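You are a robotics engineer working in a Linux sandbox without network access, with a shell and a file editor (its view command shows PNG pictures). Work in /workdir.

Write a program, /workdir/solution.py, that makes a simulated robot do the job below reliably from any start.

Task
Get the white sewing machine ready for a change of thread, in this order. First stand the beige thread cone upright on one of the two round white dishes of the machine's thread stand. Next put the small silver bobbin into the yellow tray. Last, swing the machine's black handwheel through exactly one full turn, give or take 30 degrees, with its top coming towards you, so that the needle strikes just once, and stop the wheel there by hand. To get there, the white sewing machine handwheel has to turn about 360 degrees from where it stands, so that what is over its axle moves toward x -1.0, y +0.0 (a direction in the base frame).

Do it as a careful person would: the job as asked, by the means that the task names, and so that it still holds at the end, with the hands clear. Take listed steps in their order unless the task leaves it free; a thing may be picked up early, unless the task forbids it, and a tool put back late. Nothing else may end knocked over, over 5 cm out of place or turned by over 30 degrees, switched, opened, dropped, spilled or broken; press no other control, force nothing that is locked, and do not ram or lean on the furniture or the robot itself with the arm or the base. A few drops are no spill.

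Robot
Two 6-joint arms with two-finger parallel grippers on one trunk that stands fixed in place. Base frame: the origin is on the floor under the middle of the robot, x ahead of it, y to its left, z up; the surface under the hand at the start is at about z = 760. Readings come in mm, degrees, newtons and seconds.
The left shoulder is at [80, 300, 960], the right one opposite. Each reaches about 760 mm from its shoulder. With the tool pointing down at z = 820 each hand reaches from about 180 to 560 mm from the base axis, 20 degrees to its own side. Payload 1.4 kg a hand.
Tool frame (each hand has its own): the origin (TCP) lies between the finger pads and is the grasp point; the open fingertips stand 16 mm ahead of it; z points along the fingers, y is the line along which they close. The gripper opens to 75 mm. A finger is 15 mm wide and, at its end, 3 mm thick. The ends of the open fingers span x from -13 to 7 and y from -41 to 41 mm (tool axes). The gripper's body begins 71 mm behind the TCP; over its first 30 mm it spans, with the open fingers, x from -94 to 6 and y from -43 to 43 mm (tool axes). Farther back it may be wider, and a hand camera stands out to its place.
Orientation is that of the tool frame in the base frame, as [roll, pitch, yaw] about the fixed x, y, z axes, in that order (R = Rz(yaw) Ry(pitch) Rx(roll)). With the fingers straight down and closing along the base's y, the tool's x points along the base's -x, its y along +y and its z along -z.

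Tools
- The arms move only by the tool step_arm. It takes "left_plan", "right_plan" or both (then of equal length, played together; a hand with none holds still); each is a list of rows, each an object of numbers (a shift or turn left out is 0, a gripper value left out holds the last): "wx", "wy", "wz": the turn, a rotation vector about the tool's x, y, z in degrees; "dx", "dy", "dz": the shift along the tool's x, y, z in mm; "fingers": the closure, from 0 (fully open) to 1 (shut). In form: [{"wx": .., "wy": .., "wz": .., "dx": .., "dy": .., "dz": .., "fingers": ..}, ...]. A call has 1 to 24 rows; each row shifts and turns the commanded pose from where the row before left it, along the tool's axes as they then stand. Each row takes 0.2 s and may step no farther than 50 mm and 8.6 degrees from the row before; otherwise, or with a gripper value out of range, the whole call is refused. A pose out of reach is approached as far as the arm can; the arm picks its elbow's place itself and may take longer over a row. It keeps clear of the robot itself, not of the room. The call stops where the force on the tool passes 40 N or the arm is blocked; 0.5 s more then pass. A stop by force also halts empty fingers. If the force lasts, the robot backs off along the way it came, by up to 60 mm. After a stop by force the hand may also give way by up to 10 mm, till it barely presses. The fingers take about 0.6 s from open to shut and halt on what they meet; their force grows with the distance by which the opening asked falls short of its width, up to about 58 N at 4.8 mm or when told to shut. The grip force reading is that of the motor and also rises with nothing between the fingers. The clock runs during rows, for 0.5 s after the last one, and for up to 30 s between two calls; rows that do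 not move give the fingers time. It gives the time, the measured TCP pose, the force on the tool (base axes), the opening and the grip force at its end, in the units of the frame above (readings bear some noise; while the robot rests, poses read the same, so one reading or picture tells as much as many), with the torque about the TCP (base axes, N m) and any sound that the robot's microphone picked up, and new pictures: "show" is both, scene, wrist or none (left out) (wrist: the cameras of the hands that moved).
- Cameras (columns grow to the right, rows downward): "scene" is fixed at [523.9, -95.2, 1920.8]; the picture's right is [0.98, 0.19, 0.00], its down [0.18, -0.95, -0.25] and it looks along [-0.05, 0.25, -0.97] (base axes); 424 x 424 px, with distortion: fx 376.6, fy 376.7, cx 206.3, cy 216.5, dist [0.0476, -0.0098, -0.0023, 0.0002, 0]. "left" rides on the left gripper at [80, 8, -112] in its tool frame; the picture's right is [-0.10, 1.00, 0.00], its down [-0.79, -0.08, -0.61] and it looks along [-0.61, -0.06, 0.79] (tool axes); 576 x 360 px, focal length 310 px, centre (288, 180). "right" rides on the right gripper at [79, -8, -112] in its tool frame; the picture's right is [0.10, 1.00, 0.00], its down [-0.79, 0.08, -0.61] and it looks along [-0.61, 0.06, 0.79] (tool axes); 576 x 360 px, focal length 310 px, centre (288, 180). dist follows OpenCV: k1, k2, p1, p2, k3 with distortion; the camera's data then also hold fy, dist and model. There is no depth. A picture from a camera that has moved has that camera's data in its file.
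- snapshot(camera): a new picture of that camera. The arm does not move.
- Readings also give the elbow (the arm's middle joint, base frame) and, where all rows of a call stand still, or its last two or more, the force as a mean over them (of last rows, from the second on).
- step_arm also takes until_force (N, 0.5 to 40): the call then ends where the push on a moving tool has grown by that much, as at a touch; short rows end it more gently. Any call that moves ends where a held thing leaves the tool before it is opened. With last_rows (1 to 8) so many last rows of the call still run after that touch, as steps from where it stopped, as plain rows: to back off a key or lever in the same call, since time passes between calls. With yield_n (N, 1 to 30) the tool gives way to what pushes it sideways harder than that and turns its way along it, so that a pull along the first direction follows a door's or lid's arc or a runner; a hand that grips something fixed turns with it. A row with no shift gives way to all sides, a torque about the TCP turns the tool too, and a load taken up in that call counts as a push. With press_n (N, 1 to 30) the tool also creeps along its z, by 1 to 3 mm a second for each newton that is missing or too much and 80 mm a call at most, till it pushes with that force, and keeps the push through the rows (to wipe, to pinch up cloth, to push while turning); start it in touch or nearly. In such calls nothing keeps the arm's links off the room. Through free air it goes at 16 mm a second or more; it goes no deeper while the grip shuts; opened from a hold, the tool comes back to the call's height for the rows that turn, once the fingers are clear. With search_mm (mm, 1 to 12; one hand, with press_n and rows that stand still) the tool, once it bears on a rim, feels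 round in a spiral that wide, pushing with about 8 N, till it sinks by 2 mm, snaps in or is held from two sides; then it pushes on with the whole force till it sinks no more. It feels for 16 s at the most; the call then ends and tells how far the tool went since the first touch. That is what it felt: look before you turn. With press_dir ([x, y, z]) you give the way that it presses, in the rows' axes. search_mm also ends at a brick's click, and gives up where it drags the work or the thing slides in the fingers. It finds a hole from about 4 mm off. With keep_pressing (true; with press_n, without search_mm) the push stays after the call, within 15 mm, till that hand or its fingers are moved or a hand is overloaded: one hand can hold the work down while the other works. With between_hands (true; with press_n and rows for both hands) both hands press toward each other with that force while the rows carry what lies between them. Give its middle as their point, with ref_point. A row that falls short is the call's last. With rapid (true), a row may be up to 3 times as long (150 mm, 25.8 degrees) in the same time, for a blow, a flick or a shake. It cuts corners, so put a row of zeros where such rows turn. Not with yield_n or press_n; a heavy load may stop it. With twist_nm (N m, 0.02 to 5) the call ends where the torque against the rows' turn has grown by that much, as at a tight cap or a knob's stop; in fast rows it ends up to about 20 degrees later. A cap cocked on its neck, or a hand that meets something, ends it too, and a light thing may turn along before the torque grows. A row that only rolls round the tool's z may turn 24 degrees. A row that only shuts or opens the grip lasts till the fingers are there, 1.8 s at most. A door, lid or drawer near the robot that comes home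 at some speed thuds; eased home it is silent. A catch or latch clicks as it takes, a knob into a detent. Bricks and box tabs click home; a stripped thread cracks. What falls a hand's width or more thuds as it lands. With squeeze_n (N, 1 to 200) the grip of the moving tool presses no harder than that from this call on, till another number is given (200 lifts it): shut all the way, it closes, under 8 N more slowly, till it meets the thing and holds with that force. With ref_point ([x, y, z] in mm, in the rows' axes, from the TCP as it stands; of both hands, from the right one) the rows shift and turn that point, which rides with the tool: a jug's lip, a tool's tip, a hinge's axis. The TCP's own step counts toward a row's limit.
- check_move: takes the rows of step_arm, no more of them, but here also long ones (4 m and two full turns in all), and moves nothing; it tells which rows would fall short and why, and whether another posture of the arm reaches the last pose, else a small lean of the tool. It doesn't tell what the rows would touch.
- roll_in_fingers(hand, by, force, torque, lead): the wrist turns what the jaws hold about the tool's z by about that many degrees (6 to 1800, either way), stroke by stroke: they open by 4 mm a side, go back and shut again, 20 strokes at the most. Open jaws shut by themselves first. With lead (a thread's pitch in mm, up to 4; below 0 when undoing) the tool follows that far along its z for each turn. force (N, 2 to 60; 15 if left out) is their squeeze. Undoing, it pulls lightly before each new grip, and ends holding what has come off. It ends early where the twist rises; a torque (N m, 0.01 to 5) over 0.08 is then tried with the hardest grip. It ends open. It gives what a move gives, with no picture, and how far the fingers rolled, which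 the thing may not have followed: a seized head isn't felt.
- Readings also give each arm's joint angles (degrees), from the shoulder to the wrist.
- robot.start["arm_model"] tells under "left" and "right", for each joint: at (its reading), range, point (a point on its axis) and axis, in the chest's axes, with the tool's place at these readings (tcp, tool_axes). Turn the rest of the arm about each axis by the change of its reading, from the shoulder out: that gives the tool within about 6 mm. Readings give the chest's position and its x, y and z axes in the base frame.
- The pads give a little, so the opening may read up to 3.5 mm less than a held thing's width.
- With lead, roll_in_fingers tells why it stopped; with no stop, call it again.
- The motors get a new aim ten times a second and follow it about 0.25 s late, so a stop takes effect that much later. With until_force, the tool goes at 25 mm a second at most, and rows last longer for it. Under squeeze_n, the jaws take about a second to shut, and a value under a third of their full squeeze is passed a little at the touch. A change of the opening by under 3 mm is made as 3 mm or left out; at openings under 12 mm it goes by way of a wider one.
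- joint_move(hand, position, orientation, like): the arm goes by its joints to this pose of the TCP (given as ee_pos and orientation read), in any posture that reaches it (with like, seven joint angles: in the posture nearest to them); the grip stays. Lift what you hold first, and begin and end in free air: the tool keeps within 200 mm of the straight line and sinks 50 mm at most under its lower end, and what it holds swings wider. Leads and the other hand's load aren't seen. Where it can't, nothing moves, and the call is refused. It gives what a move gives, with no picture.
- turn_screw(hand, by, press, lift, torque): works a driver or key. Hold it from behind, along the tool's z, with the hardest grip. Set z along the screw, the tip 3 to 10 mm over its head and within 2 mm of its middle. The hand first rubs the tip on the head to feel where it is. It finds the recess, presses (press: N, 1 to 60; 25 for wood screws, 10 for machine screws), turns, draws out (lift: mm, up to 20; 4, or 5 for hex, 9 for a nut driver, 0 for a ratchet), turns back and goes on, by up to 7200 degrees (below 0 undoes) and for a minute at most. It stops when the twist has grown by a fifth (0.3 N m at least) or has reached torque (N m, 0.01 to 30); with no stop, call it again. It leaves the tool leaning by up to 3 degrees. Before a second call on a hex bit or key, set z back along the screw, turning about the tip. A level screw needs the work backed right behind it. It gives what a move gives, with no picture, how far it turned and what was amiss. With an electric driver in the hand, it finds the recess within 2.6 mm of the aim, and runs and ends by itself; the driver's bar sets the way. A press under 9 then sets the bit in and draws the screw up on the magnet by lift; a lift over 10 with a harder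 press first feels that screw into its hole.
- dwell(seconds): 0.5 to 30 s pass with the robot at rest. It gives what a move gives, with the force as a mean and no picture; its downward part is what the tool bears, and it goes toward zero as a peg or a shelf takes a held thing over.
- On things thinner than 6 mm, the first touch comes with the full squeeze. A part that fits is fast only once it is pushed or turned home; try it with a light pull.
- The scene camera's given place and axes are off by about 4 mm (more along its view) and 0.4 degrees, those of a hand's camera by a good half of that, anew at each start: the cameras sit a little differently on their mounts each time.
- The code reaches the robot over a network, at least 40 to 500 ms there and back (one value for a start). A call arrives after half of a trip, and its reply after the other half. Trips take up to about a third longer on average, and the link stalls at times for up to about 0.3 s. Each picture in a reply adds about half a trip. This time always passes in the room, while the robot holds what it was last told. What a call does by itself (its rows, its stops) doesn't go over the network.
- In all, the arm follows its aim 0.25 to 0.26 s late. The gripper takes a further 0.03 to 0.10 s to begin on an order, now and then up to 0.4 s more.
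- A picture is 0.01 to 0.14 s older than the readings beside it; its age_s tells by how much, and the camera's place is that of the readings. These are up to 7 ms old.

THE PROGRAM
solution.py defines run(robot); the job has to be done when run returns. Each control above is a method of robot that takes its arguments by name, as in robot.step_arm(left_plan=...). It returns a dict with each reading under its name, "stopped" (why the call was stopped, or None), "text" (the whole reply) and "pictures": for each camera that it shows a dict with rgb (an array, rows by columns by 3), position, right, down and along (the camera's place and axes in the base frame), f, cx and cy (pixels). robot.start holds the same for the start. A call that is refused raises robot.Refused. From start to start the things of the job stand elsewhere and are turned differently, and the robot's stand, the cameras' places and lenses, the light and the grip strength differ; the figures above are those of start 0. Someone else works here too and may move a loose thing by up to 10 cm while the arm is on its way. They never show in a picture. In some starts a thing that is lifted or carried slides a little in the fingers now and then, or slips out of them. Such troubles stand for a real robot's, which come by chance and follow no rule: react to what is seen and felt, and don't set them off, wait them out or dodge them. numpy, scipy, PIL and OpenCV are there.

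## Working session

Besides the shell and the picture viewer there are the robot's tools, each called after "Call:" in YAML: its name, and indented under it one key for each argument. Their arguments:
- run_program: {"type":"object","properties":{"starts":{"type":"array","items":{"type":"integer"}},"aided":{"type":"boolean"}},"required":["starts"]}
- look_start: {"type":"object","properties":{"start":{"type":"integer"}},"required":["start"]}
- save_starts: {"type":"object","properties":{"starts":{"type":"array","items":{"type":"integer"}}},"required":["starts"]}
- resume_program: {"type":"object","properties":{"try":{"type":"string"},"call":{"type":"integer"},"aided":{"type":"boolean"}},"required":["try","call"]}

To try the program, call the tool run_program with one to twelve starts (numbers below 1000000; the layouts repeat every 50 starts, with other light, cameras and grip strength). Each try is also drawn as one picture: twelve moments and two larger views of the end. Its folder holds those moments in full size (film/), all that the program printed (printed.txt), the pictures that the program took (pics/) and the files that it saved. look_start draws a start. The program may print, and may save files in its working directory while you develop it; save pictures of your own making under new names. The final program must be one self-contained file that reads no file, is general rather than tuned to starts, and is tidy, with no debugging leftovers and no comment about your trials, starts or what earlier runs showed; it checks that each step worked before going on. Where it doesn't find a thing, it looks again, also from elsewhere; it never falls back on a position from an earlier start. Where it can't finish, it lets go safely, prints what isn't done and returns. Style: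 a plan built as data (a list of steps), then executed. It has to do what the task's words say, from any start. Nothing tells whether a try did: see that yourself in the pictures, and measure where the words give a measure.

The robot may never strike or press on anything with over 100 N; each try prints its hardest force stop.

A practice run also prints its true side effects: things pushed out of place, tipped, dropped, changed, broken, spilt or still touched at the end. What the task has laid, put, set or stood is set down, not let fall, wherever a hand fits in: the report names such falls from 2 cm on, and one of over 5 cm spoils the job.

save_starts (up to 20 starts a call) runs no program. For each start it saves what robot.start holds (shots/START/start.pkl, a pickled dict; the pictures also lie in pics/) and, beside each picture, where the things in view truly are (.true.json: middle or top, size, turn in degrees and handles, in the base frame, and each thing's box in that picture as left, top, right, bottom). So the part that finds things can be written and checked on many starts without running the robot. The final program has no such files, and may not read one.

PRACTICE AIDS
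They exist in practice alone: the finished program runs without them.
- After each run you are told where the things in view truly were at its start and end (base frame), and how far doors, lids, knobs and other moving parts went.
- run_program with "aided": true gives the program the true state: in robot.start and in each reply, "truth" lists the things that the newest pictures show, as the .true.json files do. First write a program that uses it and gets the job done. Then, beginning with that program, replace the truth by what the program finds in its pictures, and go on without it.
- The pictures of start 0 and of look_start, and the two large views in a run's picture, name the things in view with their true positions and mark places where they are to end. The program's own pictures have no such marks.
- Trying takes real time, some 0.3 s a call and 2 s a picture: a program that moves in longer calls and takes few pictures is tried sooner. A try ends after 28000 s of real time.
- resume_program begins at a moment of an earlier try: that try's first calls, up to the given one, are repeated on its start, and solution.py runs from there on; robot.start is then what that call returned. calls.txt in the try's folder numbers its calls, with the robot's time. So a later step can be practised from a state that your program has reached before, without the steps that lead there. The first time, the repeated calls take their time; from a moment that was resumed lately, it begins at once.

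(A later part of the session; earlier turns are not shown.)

View /workdir/runs/069_start1425/film.png

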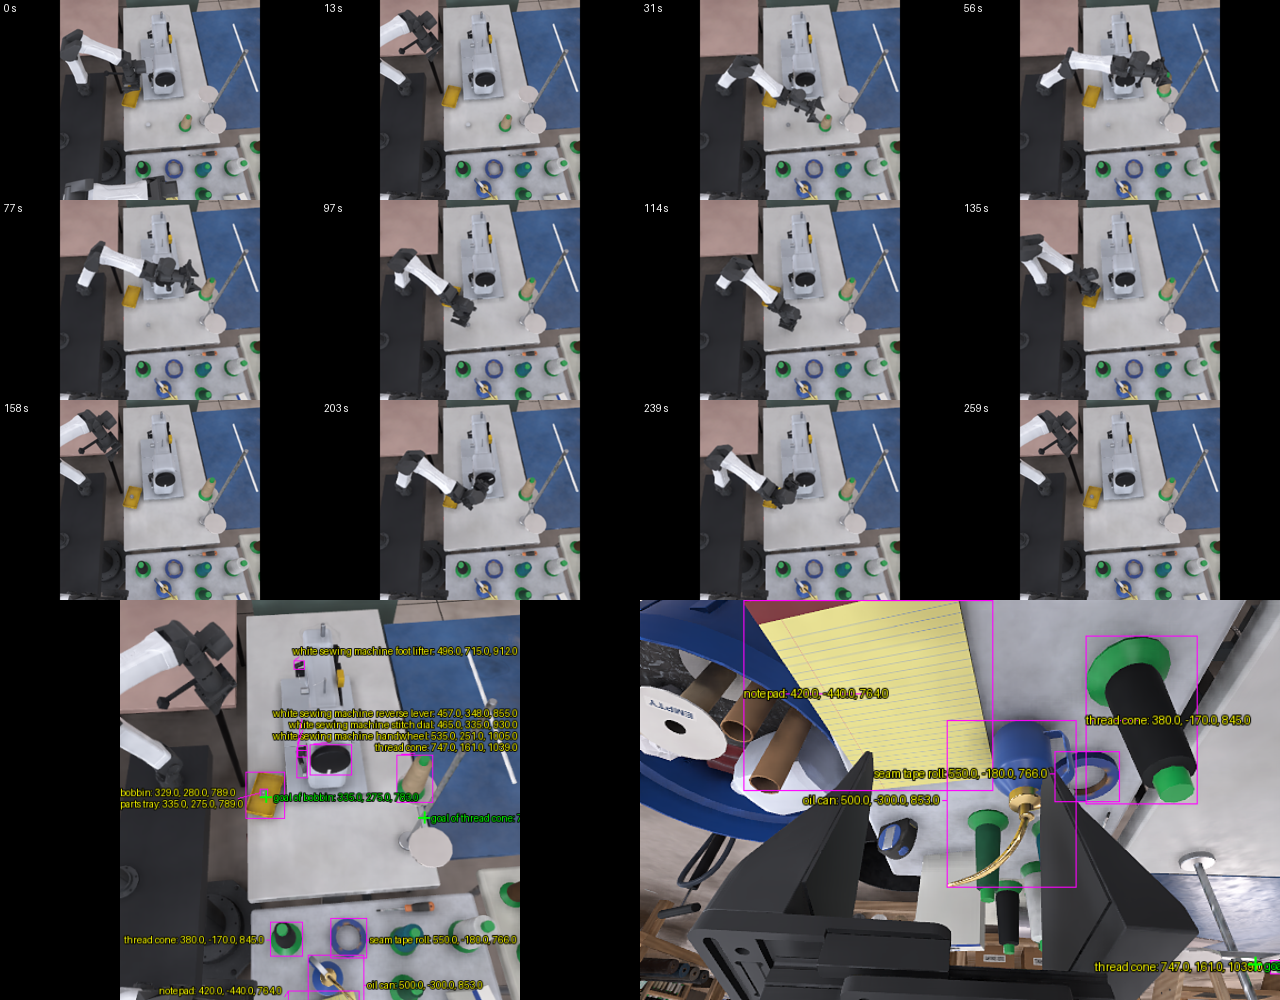

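Call:
run_program:
  starts: [1451,1452,1454,1455,1457,1459,1460,1466,1472,1477,1481,1488]

```text
start 1451: the program ran to its end; ended at 208 s after 131 calls; force stops 0; side effects: none; picture: runs/070_start1451/film.png
truly, at the start (base frame, mm): thread cone middle [484.0, -125.0, 853.0], turned 68.0 degrees; white sewing machine thread stand top [715.0, -70.0, 966.0], turned -90.0 degrees; bobbin middle [336.0, 5.0, 785.0], turned 83.0 degrees; finished tray top [277.0, 237.0, 783.0], turned -113.0 degrees; white sewing machine handwheel middle [485.0, 101.0, 1005.0], turned to -0.0 degrees (shut 0.0, open 360.0); thread cone middle [330.0, -320.0, 845.0], turned 177.0 degrees; oil can middle [450.0, -450.0, 853.0], turned 130.0 degrees; seam tape roll middle [500.0, -330.0, 766.0], turned 90.0 degrees; parts tray middle [277.0, 237.0, 789.0], turned -113.0 degrees; white sewing machine bobbin cover middle [485.0, 403.0, 799.0], slid to 0.0 (shut 0.0, open 70.0); white sewing machine reverse lever middle [407.0, 198.0, 855.0], turned to 0.0 degrees (shut 0.0, open 30.0); white sewing machine stitch dial middle [415.0, 185.0, 930.0], turned to 90.0 degrees (shut 0.0, open 180.0); white sewing machine foot lifter middle [446.0, 565.0, 912.0], turned to -0.0 degrees (shut 0.0, open 60.0); thread cone middle [650.0, -350.0, 833.0], turned 27.0 degrees; thread cone middle [630.0, -470.0, 833.0], turned -179.0 degrees; cross screwdriver middle [670.0, -265.0, 772.0], turned -180.0 degrees
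truly, at the end (base frame, mm): thread cone middle [721.0, -161.0, 1039.0], turned 107.0 degrees; white sewing machine thread stand top [715.0, -70.0, 966.0], turned -90.0 degrees; bobbin middle [271.0, 238.0, 789.0], turned 84.0 degrees; finished tray top [272.0, 232.0, 783.0], turned -112.0 degrees; white sewing machine handwheel middle [485.0, 101.0, 1005.0], turned to 359.9 degrees (shut 0.0, open 360.0); thread cone middle [330.0, -320.0, 845.0], turned 177.0 degrees; oil can middle [450.0, -450.0, 853.0], turned 130.0 degrees; seam tape roll middle [500.0, -330.0, 766.0], turned 90.0 degrees; parts tray middle [272.0, 232.0, 789.0], turned -112.0 degrees; notepad middle [370.0, -590.0, 764.0], turned 100.0 degrees; white sewing machine stitch dial middle [415.0, 185.0, 930.0], turned to 90.0 degrees (shut 0.0, open 180.0); white sewing machine bobbin cover middle [485.0, 403.0, 799.0], slid to 0.0 (shut 0.0, open 70.0); white sewing machine reverse lever middle [407.0, 198.0, 855.0], turned to 0.0 degrees (shut 0.0, open 30.0); thread cone middle [650.0, -350.0, 833.0], turned 27.0 degrees; thread cone middle [630.0, -470.0, 833.0], turned -179.0 degrees
truly, parts that move: white sewing machine handwheel turns from 0 (shut) to 360 (open) degrees: -0 at the start, -0 to 359.9 on the way, 359.9 at the end; white sewing machine bobbin cover slides from 0 (shut) to 70 (open) mm: 0 at the start, 0 to 0 on the way, 0 at the end; white sewing machine reverse lever turns from 0 (shut) to 30 (open) degrees: 0 at the start, 0 to 0 on the way, 0 at the end; white sewing machine stitch dial turns from 0 (shut) to 180 (open) degrees: 90 at the start, 90 to 90 on the way, 90 at the end; white sewing machine foot lifter turns from 0 (shut) to 60 (open) degrees: -0 at the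 start, -0 to -0 on the way, -0 at the end; white sewing machine table power switch turns from 0 (shut) to 90 (open) degrees: 0 at the start, 0 to 0 on the way, 0 at the end
Done.

start 1452: the program ran to its end; ended at 224 s after 128 calls; force stops 0; side effects: none; picture: runs/070_start1452/film.png
truly, at the start (base frame, mm): thread cone middle [430.0, -60.0, 853.0], turned -173.0 degrees; white sewing machine thread stand top [715.0, -70.0, 966.0], turned -90.0 degrees; bobbin middle [335.0, -99.0, 785.0], turned 130.0 degrees; finished tray top [290.0, 73.0, 783.0], turned 104.0 degrees; white sewing machine handwheel middle [485.0, 101.0, 1005.0], turned to -0.0 degrees (shut 0.0, open 360.0); thread cone middle [330.0, -320.0, 845.0], turned 177.0 degrees; oil can middle [450.0, -450.0, 853.0], turned 130.0 degrees; seam tape roll middle [500.0, -330.0, 766.0], turned 90.0 degrees; white sewing machine bobbin cover middle [485.0, 403.0, 799.0], slid to 0.0 (shut 0.0, open 70.0); white sewing machine reverse lever middle [407.0, 198.0, 855.0], turned to 0.0 degrees (shut 0.0, open 30.0); white sewing machine stitch dial middle [415.0, 185.0, 930.0], turned to 90.0 degrees (shut 0.0, open 180.0); white sewing machine foot lifter middle [446.0, 565.0, 912.0], turned to -0.0 degrees (shut 0.0, open 60.0); white sewing machine presser foot middle [493.0, 510.0, 831.0], slid to -0.0 (shut 0.0, open 18.0); thread cone middle [650.0, -350.0, 833.0], turned 27.0 degrees; thread cone middle [630.0, -470.0, 833.0], turned -179.0 degrees; cross screwdriver middle [670.0, -265.0, 772.0], turned -180.0 degrees
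truly, at the end (base frame, mm): thread cone middle [706.0, -153.0, 1039.0], turned -153.0 degrees; white sewing machine thread stand top [715.0, -70.0, 966.0], turned -90.0 degrees; bobbin middle [288.0, 77.0, 789.0], turned -141.0 degrees; finished tray top [288.0, 76.0, 783.0], turned 103.0 degrees; white sewing machine handwheel middle [485.0, 101.0, 1005.0], turned to 349.8 degrees (shut 0.0, open 360.0); thread cone middle [330.0, -320.0, 845.0], turned 177.0 degrees; white sewing machine foot lifter middle [446.0, 565.0, 912.0], turned to -0.0 degrees (shut 0.0, open 60.0); oil can middle [450.0, -450.0, 853.0], turned 130.0 degrees; white sewing machine stitch dial middle [415.0, 185.0, 930.0], turned to 90.0 degrees (shut 0.0, open 180.0); white sewing machine reverse lever middle [407.0, 198.0, 855.0], turned to 0.0 degrees (shut 0.0, open 30.0); white sewing machine presser foot middle [493.0, 510.0, 831.0], slid to -0.0 (shut 0.0, open 18.0); white sewing machine bobbin cover middle [485.0, 403.0, 799.0], slid to 0.0 (shut 0.0, open 70.0); seam tape roll middle [500.0, -330.0, 766.0], turned 90.0 degrees; notepad middle [370.0, -590.0, 764.0], turned 100.0 degrees; parts tray middle [288.0, 76.0, 789.0], turned 103.0 degrees; thread cone middle [650.0, -350.0, 833.0], turned 27.0 degrees
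truly, parts that move: white sewing machine handwheel turns from 0 (shut) to 360 (open) degrees: -0 at the start, -0 to 349.8 on the way, 349.8 at the end; white sewing machine bobbin cover slides from 0 (shut) to 70 (open) mm: 0 at the start, 0 to 0 on the way, 0 at the end; white sewing machine reverse lever turns from 0 (shut) to 30 (open) degrees: 0 at the start, 0 to 0 on the way, 0 at the end; white sewing machine stitch dial turns from 0 (shut) to 180 (open) degrees: 90 at the start, 90 to 90 on the way, 90 at the end; white sewing machine foot lifter turns from 0 (shut) to 60 (open) degrees: -0 at the start, -0 to -0 on the way, -0 at the end; white sewing machine presser foot slides from 0 (shut) to 18 (open) mm: -0 at the start, -0 to -0 on the way, -0 at the end; white sewing machine table power switch turns from 0 (shut) to 90 (open) degrees: 0 at the start, 0 to 0 on the way, 0 at the end
Done.

start 1454: the program ran to its end; ended at 218 s after 139 calls; force stops 0; side effects: none; picture: runs/070_start1454/film.png
truly, at the start (base frame, mm): thread cone middle [587.0, -164.0, 853.0], turned 12.0 degrees; white sewing machine thread stand top [765.0, -120.0, 966.0], turned -90.0 degrees; bobbin middle [414.0, -47.0, 785.0], turned -147.0 degrees; finished tray top [329.0, 151.0, 783.0], turned -78.0 degrees; white sewing machine handwheel middle [535.0, 51.0, 1005.0], turned to -0.0 degrees (shut 0.0, open 360.0); seam tape roll middle [550.0, -380.0, 766.0], turned 90.0 degrees; thread cone middle [380.0, -370.0, 845.0], turned 177.0 degrees; oil can middle [500.0, -500.0, 853.0], turned 130.0 degrees; parts tray middle [329.0, 151.0, 789.0], turned -78.0 degrees; white sewing machine reverse lever middle [457.0, 148.0, 855.0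], turned to 0.0 degrees (shut 0.0, open 30.0); thread cone middle [700.0, -400.0, 833.0], turned 27.0 degrees; white sewing machine stitch dial middle [465.0, 135.0, 930.0], turned to 90.0 degrees (shut 0.0, open 180.0); white sewing machine bobbin cover middle [535.0, 353.0, 799.0], slid to 0.0 (shut 0.0, open 70.0); cross screwdriver middle [720.0, -315.0, 772.0], turned -180.0 degrees; thread cone middle [680.0, -520.0, 833.0], turned -179.0 degrees; white sewing machine foot lifter middle [496.0, 515.0, 912.0], turned to -0.0 degrees (shut 0.0, open 60.0)
truly, at the end (base frame, mm): thread cone middle [758.0, -206.0, 1039.0], turned 12.0 degrees; white sewing machine thread stand top [765.0, -120.0, 966.0], turned -90.0 degrees; bobbin middle [338.0, 150.0, 789.0], turned -149.0 degrees; finished tray top [332.0, 148.0, 783.0], turned -78.0 degrees; white sewing machine handwheel middle [535.0, 51.0, 1005.0], turned to 355.2 degrees (shut 0.0, open 360.0); thread cone middle [380.0, -370.0, 845.0], turned 177.0 degrees; white sewing machine foot lifter middle [496.0, 515.0, 912.0], turned to -0.0 degrees (shut 0.0, open 60.0); oil can middle [500.0, -500.0, 853.0], turned 130.0 degrees; parts tray middle [332.0, 148.0, 789.0], turned -78.0 degrees; white sewing machine stitch dial middle [465.0, 135.0, 930.0], turned to 90.0 degrees (shut 0.0, open 180.0); seam tape roll middle [550.0, -380.0, 766.0], turned 90.0 degrees; white sewing machine bobbin cover middle [535.0, 353.0, 799.0], slid to 0.0 (shut 0.0, open 70.0); white sewing machine reverse lever middle [457.0, 148.0, 855.0], turned to 0.0 degrees (shut 0.0, open 30.0); notepad middle [420.0, -640.0, 764.0], turned 100.0 degrees
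truly, parts that move: white sewing machine handwheel turns from 0 (shut) to 360 (open) degrees: -0 at the start, -0 to 355.2 on the way, 355.2 at the end; white sewing machine reverse lever turns from 0 (shut) to 30 (open) degrees: 0 at the start, 0 to 0 on the way, 0 at the end; white sewing machine stitch dial turns from 0 (shut) to 180 (open) degrees: 90 at the start, 90 to 90 on the way, 90 at the end; white sewing machine bobbin cover slides from 0 (shut) to 70 (open) mm: 0 at the start, 0 to 0 on the way, 0 at the end; white sewing machine foot lifter turns from 0 (shut) to 60 (open) degrees: -0 at the start, -0 to -0 on the way, -0 at the end; white sewing machine table power switch turns from 0 (shut) to 90 (open) degrees: 0 at the start, 0 to 0 on the way, 0 at the end; white sewing machine presser foot slides from 0 (shut) to 18 (open) mm: -0 at the start, -0 to -0 on the way, -0 at the end
Done.

start 1455: the program ran to its end; ended at 234 s after 141 calls; force stops 0; side effects: none; picture: runs/070_start1455/film.png
truly, at the start (base frame, mm): thread cone middle [574.0, -66.0, 853.0], turned 26.0 degrees; white sewing machine thread stand top [715.0, -70.0, 966.0], turned -90.0 degrees; bobbin middle [425.0, 9.0, 785.0], turned -89.0 degrees; finished tray top [265.0, 192.0, 783.0], turned -91.0 degrees; white sewing machine handwheel middle [485.0, 101.0, 1005.0], turned to -0.0 degrees (shut 0.0, open 360.0); thread cone middle [330.0, -320.0, 845.0], turned 177.0 degrees; oil can middle [450.0, -450.0, 853.0], turned 130.0 degrees; seam tape roll middle [500.0, -330.0, 766.0], turned 90.0 degrees; parts tray middle [265.0, 192.0, 789.0], turned -91.0 degrees; white sewing machine reverse lever middle [407.0, 198.0, 855.0],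 turned to 0.0 degrees (shut 0.0, open 30.0); white sewing machine bobbin cover middle [485.0, 403.0, 799.0], slid to 0.0 (shut 0.0, open 70.0); white sewing machine stitch dial middle [415.0, 185.0, 930.0], turned to 90.0 degrees (shut 0.0, open 180.0); white sewing machine foot lifter middle [446.0, 565.0, 912.0], turned to -0.0 degrees (shut 0.0, open 60.0); thread cone middle [650.0, -350.0, 833.0], turned 27.0 degrees; thread cone middle [630.0, -470.0, 833.0], turned -179.0 degrees; cross screwdriver middle [670.0, -265.0, 772.0], turned -180.0 degrees
truly, at the end (base frame, mm): thread cone middle [717.0, -153.0, 1039.0], turned 26.0 degrees; white sewing machine thread stand top [715.0, -70.0, 966.0], turned -90.0 degrees; bobbin middle [273.0, 198.0, 789.0], turned -88.0 degrees; finished tray top [270.0, 198.0, 783.0], turned -92.0 degrees; white sewing machine handwheel middle [485.0, 101.0, 1005.0], turned to 354.3 degrees (shut 0.0, open 360.0); thread cone middle [330.0, -320.0, 845.0], turned 177.0 degrees; oil can middle [450.0, -450.0, 853.0], turned 130.0 degrees; white sewing machine foot lifter middle [446.0, 565.0, 912.0], turned to -0.0 degrees (shut 0.0, open 60.0); seam tape roll middle [500.0, -330.0, 766.0], turned 90.0 degrees; parts tray middle [270.0, 198.0, 789.0], turned -92.0 degrees; white sewing machine stitch dial middle [415.0, 185.0, 930.0], turned to 90.0 degrees (shut 0.0, open 180.0); white sewing machine presser foot middle [493.0, 510.0, 831.0], slid to -0.0 (shut 0.0, open 18.0); white sewing machine reverse lever middle [407.0, 198.0, 855.0], turned to 0.0 degrees (shut 0.0, open 30.0); notepad middle [370.0, -590.0, 764.0], turned 100.0 degrees; white sewing machine bobbin cover middle [485.0, 403.0, 799.0], slid to 0.0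 (shut 0.0, open 70.0); thread cone middle [650.0, -350.0, 833.0], turned 27.0 degrees
truly, parts that move: white sewing machine handwheel turns from 0 (shut) to 360 (open) degrees: -0 at the start, -0 to 354.3 on the way, 354.3 at the end; white sewing machine reverse lever turns from 0 (shut) to 30 (open) degrees: 0 at the start, 0 to 0 on the way, 0 at the end; white sewing machine bobbin cover slides from 0 (shut) to 70 (open) mm: 0 at the start, 0 to 0 on the way, 0 at the end; white sewing machine stitch dial turns from 0 (shut) to 180 (open) degrees: 90 at the start, 90 to 90 on the way, 90 at the end; white sewing machine foot lifter turns from 0 (shut) to 60 (open) degrees: -0 at the start, -0 to -0 on the way, -0 at the end; white sewing machine presser foot slides from 0 (shut) to 18 (open) mm: -0 at the start, -0 to -0 on the way, -0 at the end; white sewing machine table power switch turns from 0 (shut) to 90 (open) degrees: 0 at the start, 0 to 0 on the way, 0 at the end
Done.

start 1457: the program ran to its end; ended at 242 s after 139 calls; force stops 0; side effects: none; picture: runs/070_start1457/film.png
truly, at the start (base frame, mm): thread cone middle [559.0, -127.0, 853.0], turned 92.0 degrees; white sewing machine thread stand top [715.0, -70.0, 966.0], turned -90.0 degrees; bobbin middle [321.0, -71.0, 785.0], turned -71.0 degrees; finished tray top [277.0, 146.0, 783.0], turned -89.0 degrees; white sewing machine handwheel middle [485.0, 101.0, 1005.0], turned to -0.0 degrees (shut 0.0, open 360.0); thread cone middle [330.0, -320.0, 845.0], turned 177.0 degrees; oil can middle [450.0, -450.0, 853.0], turned 130.0 degrees; seam tape roll middle [500.0, -330.0, 766.0], turned 90.0 degrees; white sewing machine bobbin cover middle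 [485.0, 403.0, 799.0], slid to 0.0 (shut 0.0, open 70.0); white sewing machine reverse lever middle [407.0, 198.0, 855.0], turned to 0.0 degrees (shut 0.0, open 30.0); white sewing machine stitch dial middle [415.0, 185.0, 930.0], turned to 90.0 degrees (shut 0.0, open 180.0); white sewing machine foot lifter middle [446.0, 565.0, 912.0], turned to -0.0 degrees (shut 0.0, open 60.0); parts tray middle [277.0, 146.0, 789.0], turned -89.0 degrees; thread cone middle [650.0, -350.0, 833.0], turned 27.0 degrees; thread cone middle [630.0, -470.0, 833.0], turned -179.0 degrees; cross screwdriver middle [670.0, -265.0, 772.0], turned -180.0 degrees
truly, at the end (base frame, mm): thread cone middle [710.0, -154.0, 1039.0], turned 112.0 degrees; white sewing machine thread stand top [715.0, -70.0, 966.0], turned -90.0 degrees; bobbin middle [279.0, 147.0, 789.0], turned -50.0 degrees; finished tray top [277.0, 145.0, 783.0], turned -89.0 degrees; white sewing machine handwheel middle [485.0, 101.0, 1005.0], turned to 359.0 degrees (shut 0.0, open 360.0); thread cone middle [330.0, -320.0, 845.0], turned 177.0 degrees; oil can middle [450.0, -450.0, 853.0], turned 130.0 degrees; white sewing machine foot lifter middle [446.0, 565.0, 912.0], turned to -0.0 degrees (shut 0.0, open 60.0); seam tape roll middle [500.0, -330.0, 766.0], turned 90.0 degrees; notepad middle [370.0, -590.0, 764.0], turned 100.0 degrees; white sewing machine presser foot middle [493.0, 510.0, 831.0], slid to -0.0 (shut 0.0, open 18.0); white sewing machine stitch dial middle [415.0, 185.0, 930.0], turned to 90.0 degrees (shut 0.0, open 180.0); white sewing machine bobbin cover middle [485.0, 403.0, 799.0], slid to 0.0 (shut 0.0, open 70.0); white sewing machine reverse lever middle [407.0, 198.0, 855.0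], turned to 0.0 degrees (shut 0.0, open 30.0); parts tray middle [277.0, 145.0, 789.0], turned -89.0 degrees; thread cone middle [650.0, -350.0, 833.0], turned 27.0 degrees
truly, parts that move: white sewing machine handwheel turns from 0 (shut) to 360 (open) degrees: -0 at the start, -0 to 359 on the way, 359 at the end; white sewing machine bobbin cover slides from 0 (shut) to 70 (open) mm: 0 at the start, 0 to 0 on the way, 0 at the end; white sewing machine reverse lever turns from 0 (shut) to 30 (open) degrees: 0 at the start, 0 to 0 on the way, 0 at the end; white sewing machine stitch dial turns from 0 (shut) to 180 (open) degrees: 90 at the start, 90 to 90 on the way, 90 at the end; white sewing machine foot lifter turns from 0 (shut) to 60 (open) degrees: -0 at the start, -0 to -0 on the way, -0 at the end; white sewing machine presser foot slides from 0 (shut) to 18 (open) mm: -0 at the start, -0 to -0 on the way, -0 at the end; white sewing machine table power switch turns from 0 (shut) to 90 (open) degrees: 0 at the start, 0 to 0 on the way, 0 at the end
pick up the bobbin: the bobbin is not where it seemed to be
Done.

start 1459: the program ran to its end; ended at 218 s after 158 calls; force stops 0; side effects: none; picture: runs/070_start1459/film.png
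truly, at the start (base frame, mm): thread cone middle [595.0, 8.0, 853.0], turned 39.0 degrees; white sewing machine thread stand top [765.0, -120.0, 966.0], turned -90.0 degrees; bobbin middle [333.0, -103.0, 785.0], turned 13.0 degrees; finished tray top [331.0, 97.0, 783.0], turned -69.0 degrees; white sewing machine handwheel middle [535.0, 51.0, 1005.0], turned to -0.0 degrees (shut 0.0, open 360.0); seam tape roll middle [550.0, -380.0, 766.0], turned 90.0 degrees; thread cone middle [380.0, -370.0, 845.0], turned 177.0 degrees; oil can middle [500.0, -500.0, 853.0], turned 130.0 degrees; white sewing machine reverse lever middle [457.0, 148.0, 855.0], turned to 0.0 degrees (shut 0.0, open 30.0); parts tray middle [331.0, 97.0, 789.0], turned -69.0 degrees; thread cone middle [700.0, -400.0, 833.0], turned 27.0 degrees; white sewing machine stitch dial middle [465.0, 135.0, 930.0], turned to 90.0 degrees (shut 0.0, open 180.0); white sewing machine bobbin cover middle [535.0, 353.0, 799.0], slid to 0.0 (shut 0.0, open 70.0); cross screwdriver middle [720.0, -315.0, 772.0], turned -180.0 degrees; white sewing machine foot lifter middle [496.0, 515.0, 912.0], turned to -0.0 degrees (shut 0.0, open 60.0); white sewing machine presser foot middle [543.0, 460.0, 831.0], slid to -0.0 (shut 0.0, open 18.0)
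truly, at the end (base frame, mm): thread cone middle [759.0, -208.0, 1039.0], turned -26.0 degrees; white sewing machine thread stand top [765.0, -120.0, 966.0], turned -90.0 degrees; bobbin middle [328.0, 99.0, 789.0], turned 3.0 degrees; finished tray top [331.0, 97.0, 783.0], turned -69.0 degrees; white sewing machine handwheel middle [535.0, 51.0, 1005.0], turned to 353.9 degrees (shut 0.0, open 360.0); thread cone middle [380.0, -370.0, 845.0], turned 177.0 degrees; white sewing machine foot lifter middle [496.0, 515.0, 912.0], turned to -0.0 degrees (shut 0.0, open 60.0); oil can middle [500.0, -500.0, 853.0], turned 130.0 degrees; white sewing machine presser foot middle [543.0, 460.0, 831.0], slid to -0.0 (shut 0.0, open 18.0); white sewing machine stitch dial middle [465.0, 135.0, 930.0], turned to 90.0 degrees (shut 0.0, open 180.0); white sewing machine bobbin cover middle [535.0, 353.0, 799.0], slid to 0.0 (shut 0.0, open 70.0); seam tape roll middle [550.0, -380.0, 766.0], turned 90.0 degrees; white sewing machine reverse lever middle [457.0, 148.0, 855.0], turned to 0.0 degrees (shut 0.0, open 30.0); parts tray middle [331.0, 97.0, 789.0], turned -69.0 degrees; notepad middle [420.0, -640.0, 764.0], turned 100.0 degrees
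truly, parts that move: white sewing machine handwheel turns from 0 (shut) to 360 (open) degrees: -0 at the start, -0.1 to 353.9 on the way, 353.9 at the end; white sewing machine reverse lever turns from 0 (shut) to 30 (open) degrees: 0 at the start, 0 to 0 on the way, 0 at the end; white sewing machine stitch dial turns from 0 (shut) to 180 (open) degrees: 90 at the start, 90 to 90 on the way, 90 at the end; white sewing machine bobbin cover slides from 0 (shut) to 70 (open) mm: 0 at the start, 0 to 0 on the way, 0 at the end; white sewing machine foot lifter turns from 0 (shut) to 60 (open) degrees: -0 at the start, -0 to -0 on the way, -0 at the end; white sewing machine presser foot slides from 0 (shut) to 18 (open) mm: -0 at the start, -0 to -0 on the way, -0 at the end; white sewing machine table power switch turns from 0 (shut) to 90 (open) degrees: 0 at the start, 0 to 0 on the way, 0 at the end
Done.

start 1460: the program ran to its end; ended at 259 s after 137 calls; force stops 0; side effects: none; picture: runs/070_start1460/film.png
truly, at the start (base frame, mm): thread cone middle [615.0, -115.0, 853.0], turned 38.0 degrees; white sewing machine thread stand top [765.0, -120.0, 966.0], turned -90.0 degrees; bobbin middle [411.0, -34.0, 785.0], turned -111.0 degrees; finished tray top [330.0, 55.0, 783.0], turned -88.0 degrees; white sewing machine handwheel middle [535.0, 51.0, 1005.0], turned to -0.0 degrees (shut 0.0, open 360.0); thread cone middle [380.0, -370.0, 845.0], turned 177.0 degrees; seam tape roll middle [550.0, -380.0, 766.0], turned 90.0 degrees; oil can middle [500.0, -500.0, 853.0], turned 130.0 degrees; white sewing machine reverse lever middle [457.0, 148.0, 855.0], turned to 0.0 degrees (shut 0.0, open 30.0); thread cone middle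 [700.0, -400.0, 833.0], turned 27.0 degrees; white sewing machine stitch dial middle [465.0, 135.0, 930.0], turned to 90.0 degrees (shut 0.0, open 180.0); white sewing machine bobbin cover middle [535.0, 353.0, 799.0], slid to 0.0 (shut 0.0, open 70.0); cross screwdriver middle [720.0, -315.0, 772.0], turned -180.0 degrees; parts tray middle [330.0, 55.0, 789.0], turned -88.0 degrees; white sewing machine foot lifter middle [496.0, 515.0, 912.0], turned to -0.0 degrees (shut 0.0, open 60.0); thread cone middle [680.0, -520.0, 833.0], turned -179.0 degrees
truly, at the end (base frame, mm): thread cone middle [753.0, -206.0, 1039.0], turned 33.0 degrees; white sewing machine thread stand top [765.0, -120.0, 966.0], turned -90.0 degrees; bobbin middle [332.0, 46.0, 789.0], turned -83.0 degrees; finished tray top [329.0, 49.0, 783.0], turned -88.0 degrees; white sewing machine handwheel middle [535.0, 51.0, 1005.0], turned to 354.9 degrees (shut 0.0, open 360.0); thread cone middle [380.0, -370.0, 845.0], turned 177.0 degrees; white sewing machine foot lifter middle [496.0, 515.0, 912.0], turned to -0.0 degrees (shut 0.0, open 60.0); oil can middle [500.0, -500.0, 853.0], turned 130.0 degrees; white sewing machine stitch dial middle [465.0, 135.0, 930.0], turned to 90.0 degrees (shut 0.0, open 180.0); white sewing machine bobbin cover middle [535.0, 353.0, 799.0], slid to 0.0 (shut 0.0, open 70.0); white sewing machine reverse lever middle [457.0, 148.0, 855.0], turned to 0.0 degrees (shut 0.0, open 30.0); seam tape roll middle [550.0, -380.0, 766.0], turned 90.0 degrees; notepad middle [420.0, -640.0, 764.0], turned 100.0 degrees; parts tray middle [329.0, 49.0, 789.0], turned -88.0 degrees
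truly, parts that move: white sewing machine handwheel turns from 0 (shut) to 360 (open) degrees: -0 at the start, -0 to 354.9 on the way, 354.9 at the end; white sewing machine reverse lever turns from 0 (shut) to 30 (open) degrees: 0 at the start, 0 to 0 on the way, 0 at the end; white sewing machine stitch dial turns from 0 (shut) to 180 (open) degrees: 90 at the start, 90 to 90 on the way, 90 at the end; white sewing machine bobbin cover slides from 0 (shut) to 70 (open) mm: 0 at the start, 0 to 0 on the way, 0 at the end; white sewing machine foot lifter turns from 0 (shut) to 60 (open) degrees: -0 at the start, -0 to -0 on the way, -0 at the end; white sewing machine presser foot slides from 0 (shut) to 18 (open) mm: -0 at the start, -0 to -0 on the way, -0 at the end; white sewing machine table power switch turns from 0 (shut) to 90 (open) degrees: 0 at the start, 0 to 0 on the way, 0 at the end
Done.

start 1466: the program ran to its end; ended at 248 s after 146 calls; force stops 0; side effects: none; picture: runs/070_start1466/film.png
truly, at the start (base frame, mm): thread cone middle [542.0, 197.0, 853.0], turned -10.0 degrees; white sewing machine thread stand top [765.0, 180.0, 966.0], turned -90.0 degrees; bobbin middle [290.0, 135.0, 785.0], turned 68.0 degrees; finished tray top [330.0, 467.0, 783.0], turned 109.0 degrees; white sewing machine handwheel middle [535.0, 351.0, 1005.0], turned to -0.0 degrees (shut 0.0, open 360.0); notepad middle [420.0, -340.0, 764.0], turned 100.0 degrees; white sewing machine stitch dial middle [465.0, 435.0, 930.0], turned to 90.0 degrees (shut 0.0, open 180.0); white sewing machine reverse lever middle [457.0, 448.0, 855.0], turned to 0.0 degrees (shut 0.0, open 30.0); oil can middle [500.0, -200.0, 853.0],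 turned 130.0 degrees; parts tray middle [330.0, 467.0, 789.0], turned 109.0 degrees; thread cone middle [380.0, -70.0, 845.0], turned 177.0 degrees; seam tape roll middle [550.0, -80.0, 766.0], turned 90.0 degrees; thread cone middle [680.0, -220.0, 833.0], turned -179.0 degrees; tape measure middle [700.0, -390.0, 793.0], turned 120.0 degrees; thread cone middle [700.0, -100.0, 833.0], turned 27.0 degrees; cardboard core middle [560.0, -580.0, 660.0], turned 90.0 degrees
truly, at the end (base frame, mm): thread cone middle [756.0, 261.0, 1039.0], turned -29.0 degrees; white sewing machine thread stand top [765.0, 180.0, 966.0], turned -90.0 degrees; bobbin middle [333.0, 469.0, 789.0], turned 154.0 degrees; finished tray top [330.0, 467.0, 783.0], turned 109.0 degrees; white sewing machine handwheel middle [535.0, 351.0, 1005.0], turned to 359.5 degrees (shut 0.0, open 360.0); white sewing machine stitch dial middle [465.0, 435.0, 930.0], turned to 90.0 degrees (shut 0.0, open 180.0); parts tray middle [330.0, 467.0, 789.0], turned 109.0 degrees; white sewing machine reverse lever middle [457.0, 448.0, 855.0], turned to 0.0 degrees (shut 0.0, open 30.0); notepad middle [420.0, -340.0, 764.0], turned 100.0 degrees; oil can middle [500.0, -200.0, 853.0], turned 130.0 degrees; thread cone middle [380.0, -70.0, 845.0], turned 177.0 degrees
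truly, parts that move: white sewing machine handwheel turns from 0 (shut) to 360 (open) degrees: -0 at the start, -0 to 359.5 on the way, 359.5 at the end; white sewing machine stitch dial turns from 0 (shut) to 180 (open) degrees: 90 at the start, 90 to 90 on the way, 90 at the end; white sewing machine reverse lever turns from 0 (shut) to 30 (open) degrees: 0 at the start, 0 to 0 on the way, 0 at the end; white sewing machine table power switch turns from 0 (shut) to 90 (open) degrees: 0 at the start, 0 to 0 on the way, 0 at the end; white sewing machine foot lifter turns from 0 (shut) to 60 (open) degrees: -0 at the start, -0 to -0 on the way, -0 at the end; white sewing machine bobbin cover slides from 0 (shut) to 70 (open) mm: 0 at the start, 0 to 0 on the way, 0 at the end
pick up the bobbin: the bobbin is not where it seemed to be
Done.

start 1472: the program ran to its end; ended at 240 s after 147 calls; force stops 0; side effects: thread cone was let fall 2 cm into its place; picture: runs/070_start1472/film.png
truly, at the start (base frame, mm): thread cone middle [562.0, 156.0, 853.0], turned 107.0 degrees; white sewing machine thread stand top [765.0, 180.0, 966.0], turned -90.0 degrees; bobbin middle [377.0, 136.0, 785.0], turned 162.0 degrees; white sewing machine handwheel middle [535.0, 351.0, 1005.0], turned to -0.0 degrees (shut 0.0, open 360.0); notepad middle [420.0, -340.0, 764.0], turned 100.0 degrees; white sewing machine stitch dial middle [465.0, 435.0, 930.0], turned to 90.0 degrees (shut 0.0, open 180.0); white sewing machine reverse lever middle [457.0, 448.0, 855.0], turned to 0.0 degrees (shut 0.0, open 30.0); oil can middle [500.0, -200.0, 853.0], turned 130.0 degrees; parts tray middle [330.0, 457.0, 789.0], turned -83.0 degrees; thread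 cone middle [380.0, -70.0, 845.0], turned 177.0 degrees; seam tape roll middle [550.0, -80.0, 766.0], turned 90.0 degrees; thread cone middle [680.0, -220.0, 833.0], turned -179.0 degrees; thread cone middle [700.0, -100.0, 833.0], turned 27.0 degrees; white sewing machine bobbin cover middle [535.0, 653.0, 799.0], slid to 0.0 (shut 0.0, open 70.0); cardboard core middle [560.0, -580.0, 660.0], turned 90.0 degrees; cardboard core middle [500.0, -620.0, 630.0], turned 90.0 degrees
truly, at the end (base frame, mm): thread cone middle [555.0, 155.0, 853.0], turned 106.0 degrees; white sewing machine thread stand top [765.0, 180.0, 966.0], turned -90.0 degrees; bobbin middle [377.0, 136.0, 785.0], turned 162.0 degrees; finished tray top [330.0, 457.0, 783.0], turned -83.0 degrees; white sewing machine handwheel middle [535.0, 351.0, 1005.0], turned to -0.0 degrees (shut 0.0, open 360.0); parts tray middle [330.0, 457.0, 789.0], turned -83.0 degrees; notepad middle [420.0, -340.0, 764.0], turned 100.0 degrees; oil can middle [500.0, -200.0, 853.0], turned 130.0 degrees; thread cone middle [380.0, -70.0, 845.0], turned 177.0 degrees
truly, parts that move: white sewing machine handwheel turns from 0 (shut) to 360 (open) degrees: -0 at the start, -0 to -0 on the way, -0 at the end; white sewing machine stitch dial turns from 0 (shut) to 180 (open) degrees: 90 at the start, 90 to 90 on the way, 90 at the end; white sewing machine reverse lever turns from 0 (shut) to 30 (open) degrees: 0 at the start, 0 to 0 on the way, 0 at the end; white sewing machine bobbin cover slides from 0 (shut) to 70 (open) mm: 0 at the start, 0 to 0 on the way, 0 at the end
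pick up the thread cone: stopped in row 5 (left hand): the held thing left the tool; the commanded pose is now the measured one
pick up the thread cone: the cone is not where it seemed to be
pick up the thread cone: the cone is not where it seemed to be
pick up the thread cone: the cone is not where it seemed to be
pick up the thread cone: the cone is not where it seemed to be
pick up the thread cone: the cone is not where it seemed to be
pick up the thread cone: the cone is not where it seemed to be
pick up the thread cone: the cone is not where it seemed to be
pick up the thread cone: the cone is not where it seemed to be
pick up the thread cone: the cone is not where it seemed to be
Not done: pick up the thread cone; stand the cone on a dish; pick up the bobbin; lay the bobbin in the tray; turn the handwheel once

start 1477: the program ran to its end; ended at 223 s after 153 calls; force stops 0; side effects: none; picture: runs/070_start1477/film.png
truly, at the start (base frame, mm): thread cone middle [602.0, -213.0, 853.0], turned 93.0 degrees; white sewing machine thread stand top [765.0, -220.0, 966.0], turned -90.0 degrees; bobbin middle [447.0, -170.0, 785.0], turned 178.0 degrees; finished tray top [340.0, -20.0, 783.0], turned 90.0 degrees; white sewing machine handwheel middle [535.0, -49.0, 1005.0], turned to -0.0 degrees (shut 0.0, open 360.0); thread cone middle [380.0, -470.0, 845.0], turned 177.0 degrees; white sewing machine bobbin cover middle [535.0, 253.0, 799.0], slid to 0.0 (shut 0.0, open 70.0); seam tape roll middle [550.0, -480.0, 766.0], turned 90.0 degrees; white sewing machine reverse lever middle [457.0, 48.0, 855.0], turned to 0.0 degrees (shut 0.0, open 30.0); oil can middle [500.0, -600.0, 853.0], turned 130.0 degrees; parts tray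 middle [340.0, -20.0, 789.0], turned 90.0 degrees; white sewing machine stitch dial middle [465.0, 35.0, 930.0], turned to 90.0 degrees (shut 0.0, open 180.0); thread cone middle [700.0, -500.0, 833.0], turned 27.0 degrees; cross screwdriver middle [720.0, -415.0, 772.0], turned -180.0 degrees; thread cone middle [680.0, -620.0, 833.0], turned -179.0 degrees
truly, at the end (base frame, mm): thread cone middle [752.0, -308.0, 1039.0], turned 82.0 degrees; white sewing machine thread stand top [765.0, -220.0, 966.0], turned -90.0 degrees; bobbin middle [335.0, -22.0, 789.0], turned 156.0 degrees; finished tray top [340.0, -20.0, 783.0], turned 90.0 degrees; white sewing machine handwheel middle [535.0, -49.0, 1005.0], turned to 355.4 degrees (shut 0.0, open 360.0); thread cone middle [380.0, -470.0, 845.0], turned 177.0 degrees; white sewing machine bobbin cover middle [535.0, 253.0, 799.0], slid to 0.0 (shut 0.0, open 70.0); white sewing machine stitch dial middle [465.0, 35.0, 930.0], turned to 90.0 degrees (shut 0.0, open 180.0); white sewing machine reverse lever middle [457.0, 48.0, 855.0], turned to 0.0 degrees (shut 0.0, open 30.0); oil can middle [500.0, -600.0, 853.0], turned 130.0 degrees; parts tray middle [340.0, -20.0, 789.0], turned 90.0 degrees; seam tape roll middle [550.0, -480.0, 766.0], turned 90.0 degrees
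truly, parts that move: white sewing machine handwheel turns from 0 (shut) to 360 (open) degrees: -0 at the start, -0 to 355.4 on the way, 355.4 at the end; white sewing machine bobbin cover slides from 0 (shut) to 70 (open) mm: 0 at the start, 0 to 0 on the way, 0 at the end; white sewing machine reverse lever turns from 0 (shut) to 30 (open) degrees: 0 at the start, 0 to 0 on the way, 0 at the end; white sewing machine stitch dial turns from 0 (shut) to 180 (open) degrees: 90 at the start, 90 to 90 on the way, 90 at the end; white sewing machine presser foot slides from 0 (shut) to 18 (open) mm: -0 at the start, -0 to -0 on the way, -0 at the end
Done.

start 1481: the program ran to its end; ended at 249 s after 159 calls; force stops 0; side effects: none; picture: runs/070_start1481/film.png
truly, at the start (base frame, mm): thread cone middle [566.0, -251.0, 853.0], turned -92.0 degrees; white sewing machine thread stand top [739.0, -343.0, 966.0], turned -135.0 degrees; bobbin middle [460.0, -114.0, 785.0], turned 99.0 degrees; finished tray top [581.0, 112.0, 783.0], turned -131.0 degrees; white sewing machine handwheel middle [697.0, -60.0, 1005.0], turned to -0.0 degrees (shut 0.0, open 360.0); thread cone middle [290.0, -247.0, 845.0], turned 132.0 degrees; seam tape roll middle [403.0, -375.0, 766.0], turned 45.0 degrees; oil can middle [283.0, -425.0, 853.0], turned 85.0 degrees; thread cone middle [495.0, -495.0, 833.0], turned -18.0 degrees; cross screwdriver middle [569.0, -449.0, 772.0], turned 135.0 degrees; thread cone middle [396.0, -566.0, 833.0], turned 136.0 degrees; parts tray middle [581.0, 112.0, 789.0], turned -131.0 degrees; white sewing machine table power switch middle [456.0, 67.0, 685.0], turned to 0.0 degrees (shut 0.0, open 90.0); notepad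 middle [127.0, -467.0, 764.0], turned 55.0 degrees; thread cone middle [615.0, -615.0, 845.0], turned 172.0 degrees; white sewing machine reverse lever middle [711.0, 64.0, 855.0], turned to 0.0 degrees (shut 0.0, open 30.0)
truly, at the end (base frame, mm): thread cone middle [687.0, -411.0, 1039.0], turned -52.0 degrees; white sewing machine thread stand top [739.0, -343.0, 966.0], turned -135.0 degrees; bobbin middle [596.0, 107.0, 789.0], turned 70.0 degrees; finished tray top [581.0, 111.0, 783.0], turned -131.0 degrees; white sewing machine handwheel middle [697.0, -60.0, 1005.0], turned to 358.9 degrees (shut 0.0, open 360.0); thread cone middle [290.0, -247.0, 845.0], turned 132.0 degrees; oil can middle [283.0, -425.0, 853.0], turned 85.0 degrees; seam tape roll middle [403.0, -375.0, 766.0], turned 45.0 degrees; notepad middle [127.0, -467.0, 764.0], turned 55.0 degrees; thread cone middle [396.0, -566.0, 833.0], turned 136.0 degrees; thread cone middle [495.0, -495.0, 833.0], turned -18.0 degrees; cross screwdriver middle [569.0, -449.0, 772.0], turned 135.0 degrees; tape measure middle [290.0, -700.0, 793.0], turned 75.0 degrees
truly, parts that move: white sewing machine handwheel turns from 0 (shut) to 360 (open) degrees: -0 at the start, -0 to 358.9 on the way, 358.9 at the end; white sewing machine table power switch turns from 0 (shut) to 90 (open) degrees: 0 at the start, 0 to 0 on the way, 0 at the end; white sewing machine reverse lever turns from 0 (shut) to 30 (open) degrees: 0 at the start, 0 to 0 on the way, 0 at the end; white sewing machine stitch dial turns from 0 (shut) to 180 (open) degrees: 90 at the start, 90 to 90 on the way, 90 at the end; white sewing machine bobbin cover slides from 0 (shut) to 70 (open) mm: 0 at the start, 0 to 0 on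 the way, 0 at the end
pick up the bobbin: the bobbin is not where it seemed to be
Done.

start 1488: the program ran to its end; ended at 245 s after 142 calls; force stops 0; side effects: none; picture: runs/070_start1488/film.png
truly, at the start (base frame, mm): thread cone middle [654.0, -227.0, 853.0], turned -39.0 degrees; white sewing machine thread stand top [739.0, -343.0, 966.0], turned -135.0 degrees; bobbin middle [549.0, -125.0, 785.0], turned -59.0 degrees; finished tray top [519.0, 6.0, 783.0], turned 44.0 degrees; white sewing machine handwheel middle [697.0, -60.0, 1005.0], turned to -0.0 degrees (shut 0.0, open 360.0); thread cone middle [290.0, -247.0, 845.0], turned 132.0 degrees; seam tape roll middle [403.0, -375.0, 766.0], turned 45.0 degrees; oil can middle [283.0, -425.0, 853.0], turned 85.0 degrees; thread cone middle [495.0, -495.0, 833.0], turned -18.0 degrees; cross screwdriver middle [569.0, -449.0, 772.0], turned 135.0 degrees; thread cone middle [396.0, -566.0, 833.0], turned 136.0 degrees; white sewing machine table power switch middle [456.0, 67.0, 685.0], turned to 0.0 degrees (shut 0.0, open 90.0); parts tray middle [519.0, 6.0, 789.0], turned 44.0 degrees; notepad middle [127.0, -467.0, 764.0], turned 55.0 degrees; thread cone middle [615.0, -615.0, 845.0], turned 172.0 degrees; white sewing machine reverse lever middle [711.0, 64.0, 855.0], turned to 0.0 degrees (shut 0.0, open 30.0)
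truly, at the end (base frame, mm): thread cone middle [678.0, -396.0, 1039.0], turned -29.0 degrees; white sewing machine thread stand top [739.0, -343.0, 966.0], turned -135.0 degrees; bobbin middle [526.0, 3.0, 789.0], turned -81.0 degrees; finished tray top [519.0, 2.0, 783.0], turned 44.0 degrees; white sewing machine handwheel middle [697.0, -60.0, 1005.0], turned to 365.1 degrees (shut 0.0, open 360.0); thread cone middle [290.0, -247.0, 845.0], turned 132.0 degrees; oil can middle [283.0, -425.0, 853.0], turned 85.0 degrees; seam tape roll middle [403.0, -375.0, 766.0], turned 45.0 degrees; notepad middle [127.0, -467.0, 764.0], turned 55.0 degrees; thread cone middle [396.0, -566.0, 833.0], turned 136.0 degrees; thread cone middle [495.0, -495.0, 833.0], turned -18.0 degrees; cross screwdriver middle [569.0, -449.0, 772.0], turned 135.0 degrees; tape measure middle [290.0, -700.0, 793.0], turned 75.0 degrees
truly, parts that move: white sewing machine handwheel turns from 0 (shut) to 360 (open) degrees: -0 at the start, -0 to 365.1 on the way, 365.1 at the end; white sewing machine table power switch turns from 0 (shut) to 90 (open) degrees: 0 at the start, 0 to 0 on the way, 0 at the end; white sewing machine reverse lever turns from 0 (shut) to 30 (open) degrees: 0 at the start, 0 to 0 on the way, 0 at the end; white sewing machine stitch dial turns from 0 (shut) to 180 (open) degrees: 90 at the start, 90 to 90 on the way, 90 at the end; white sewing machine bobbin cover slides from 0 (shut) to 70 (open) mm: 0 at the start, 0 to 0 on the way, 0 at the end
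pick up the bobbin: the bobbin is not where it seemed to be
Done.
```

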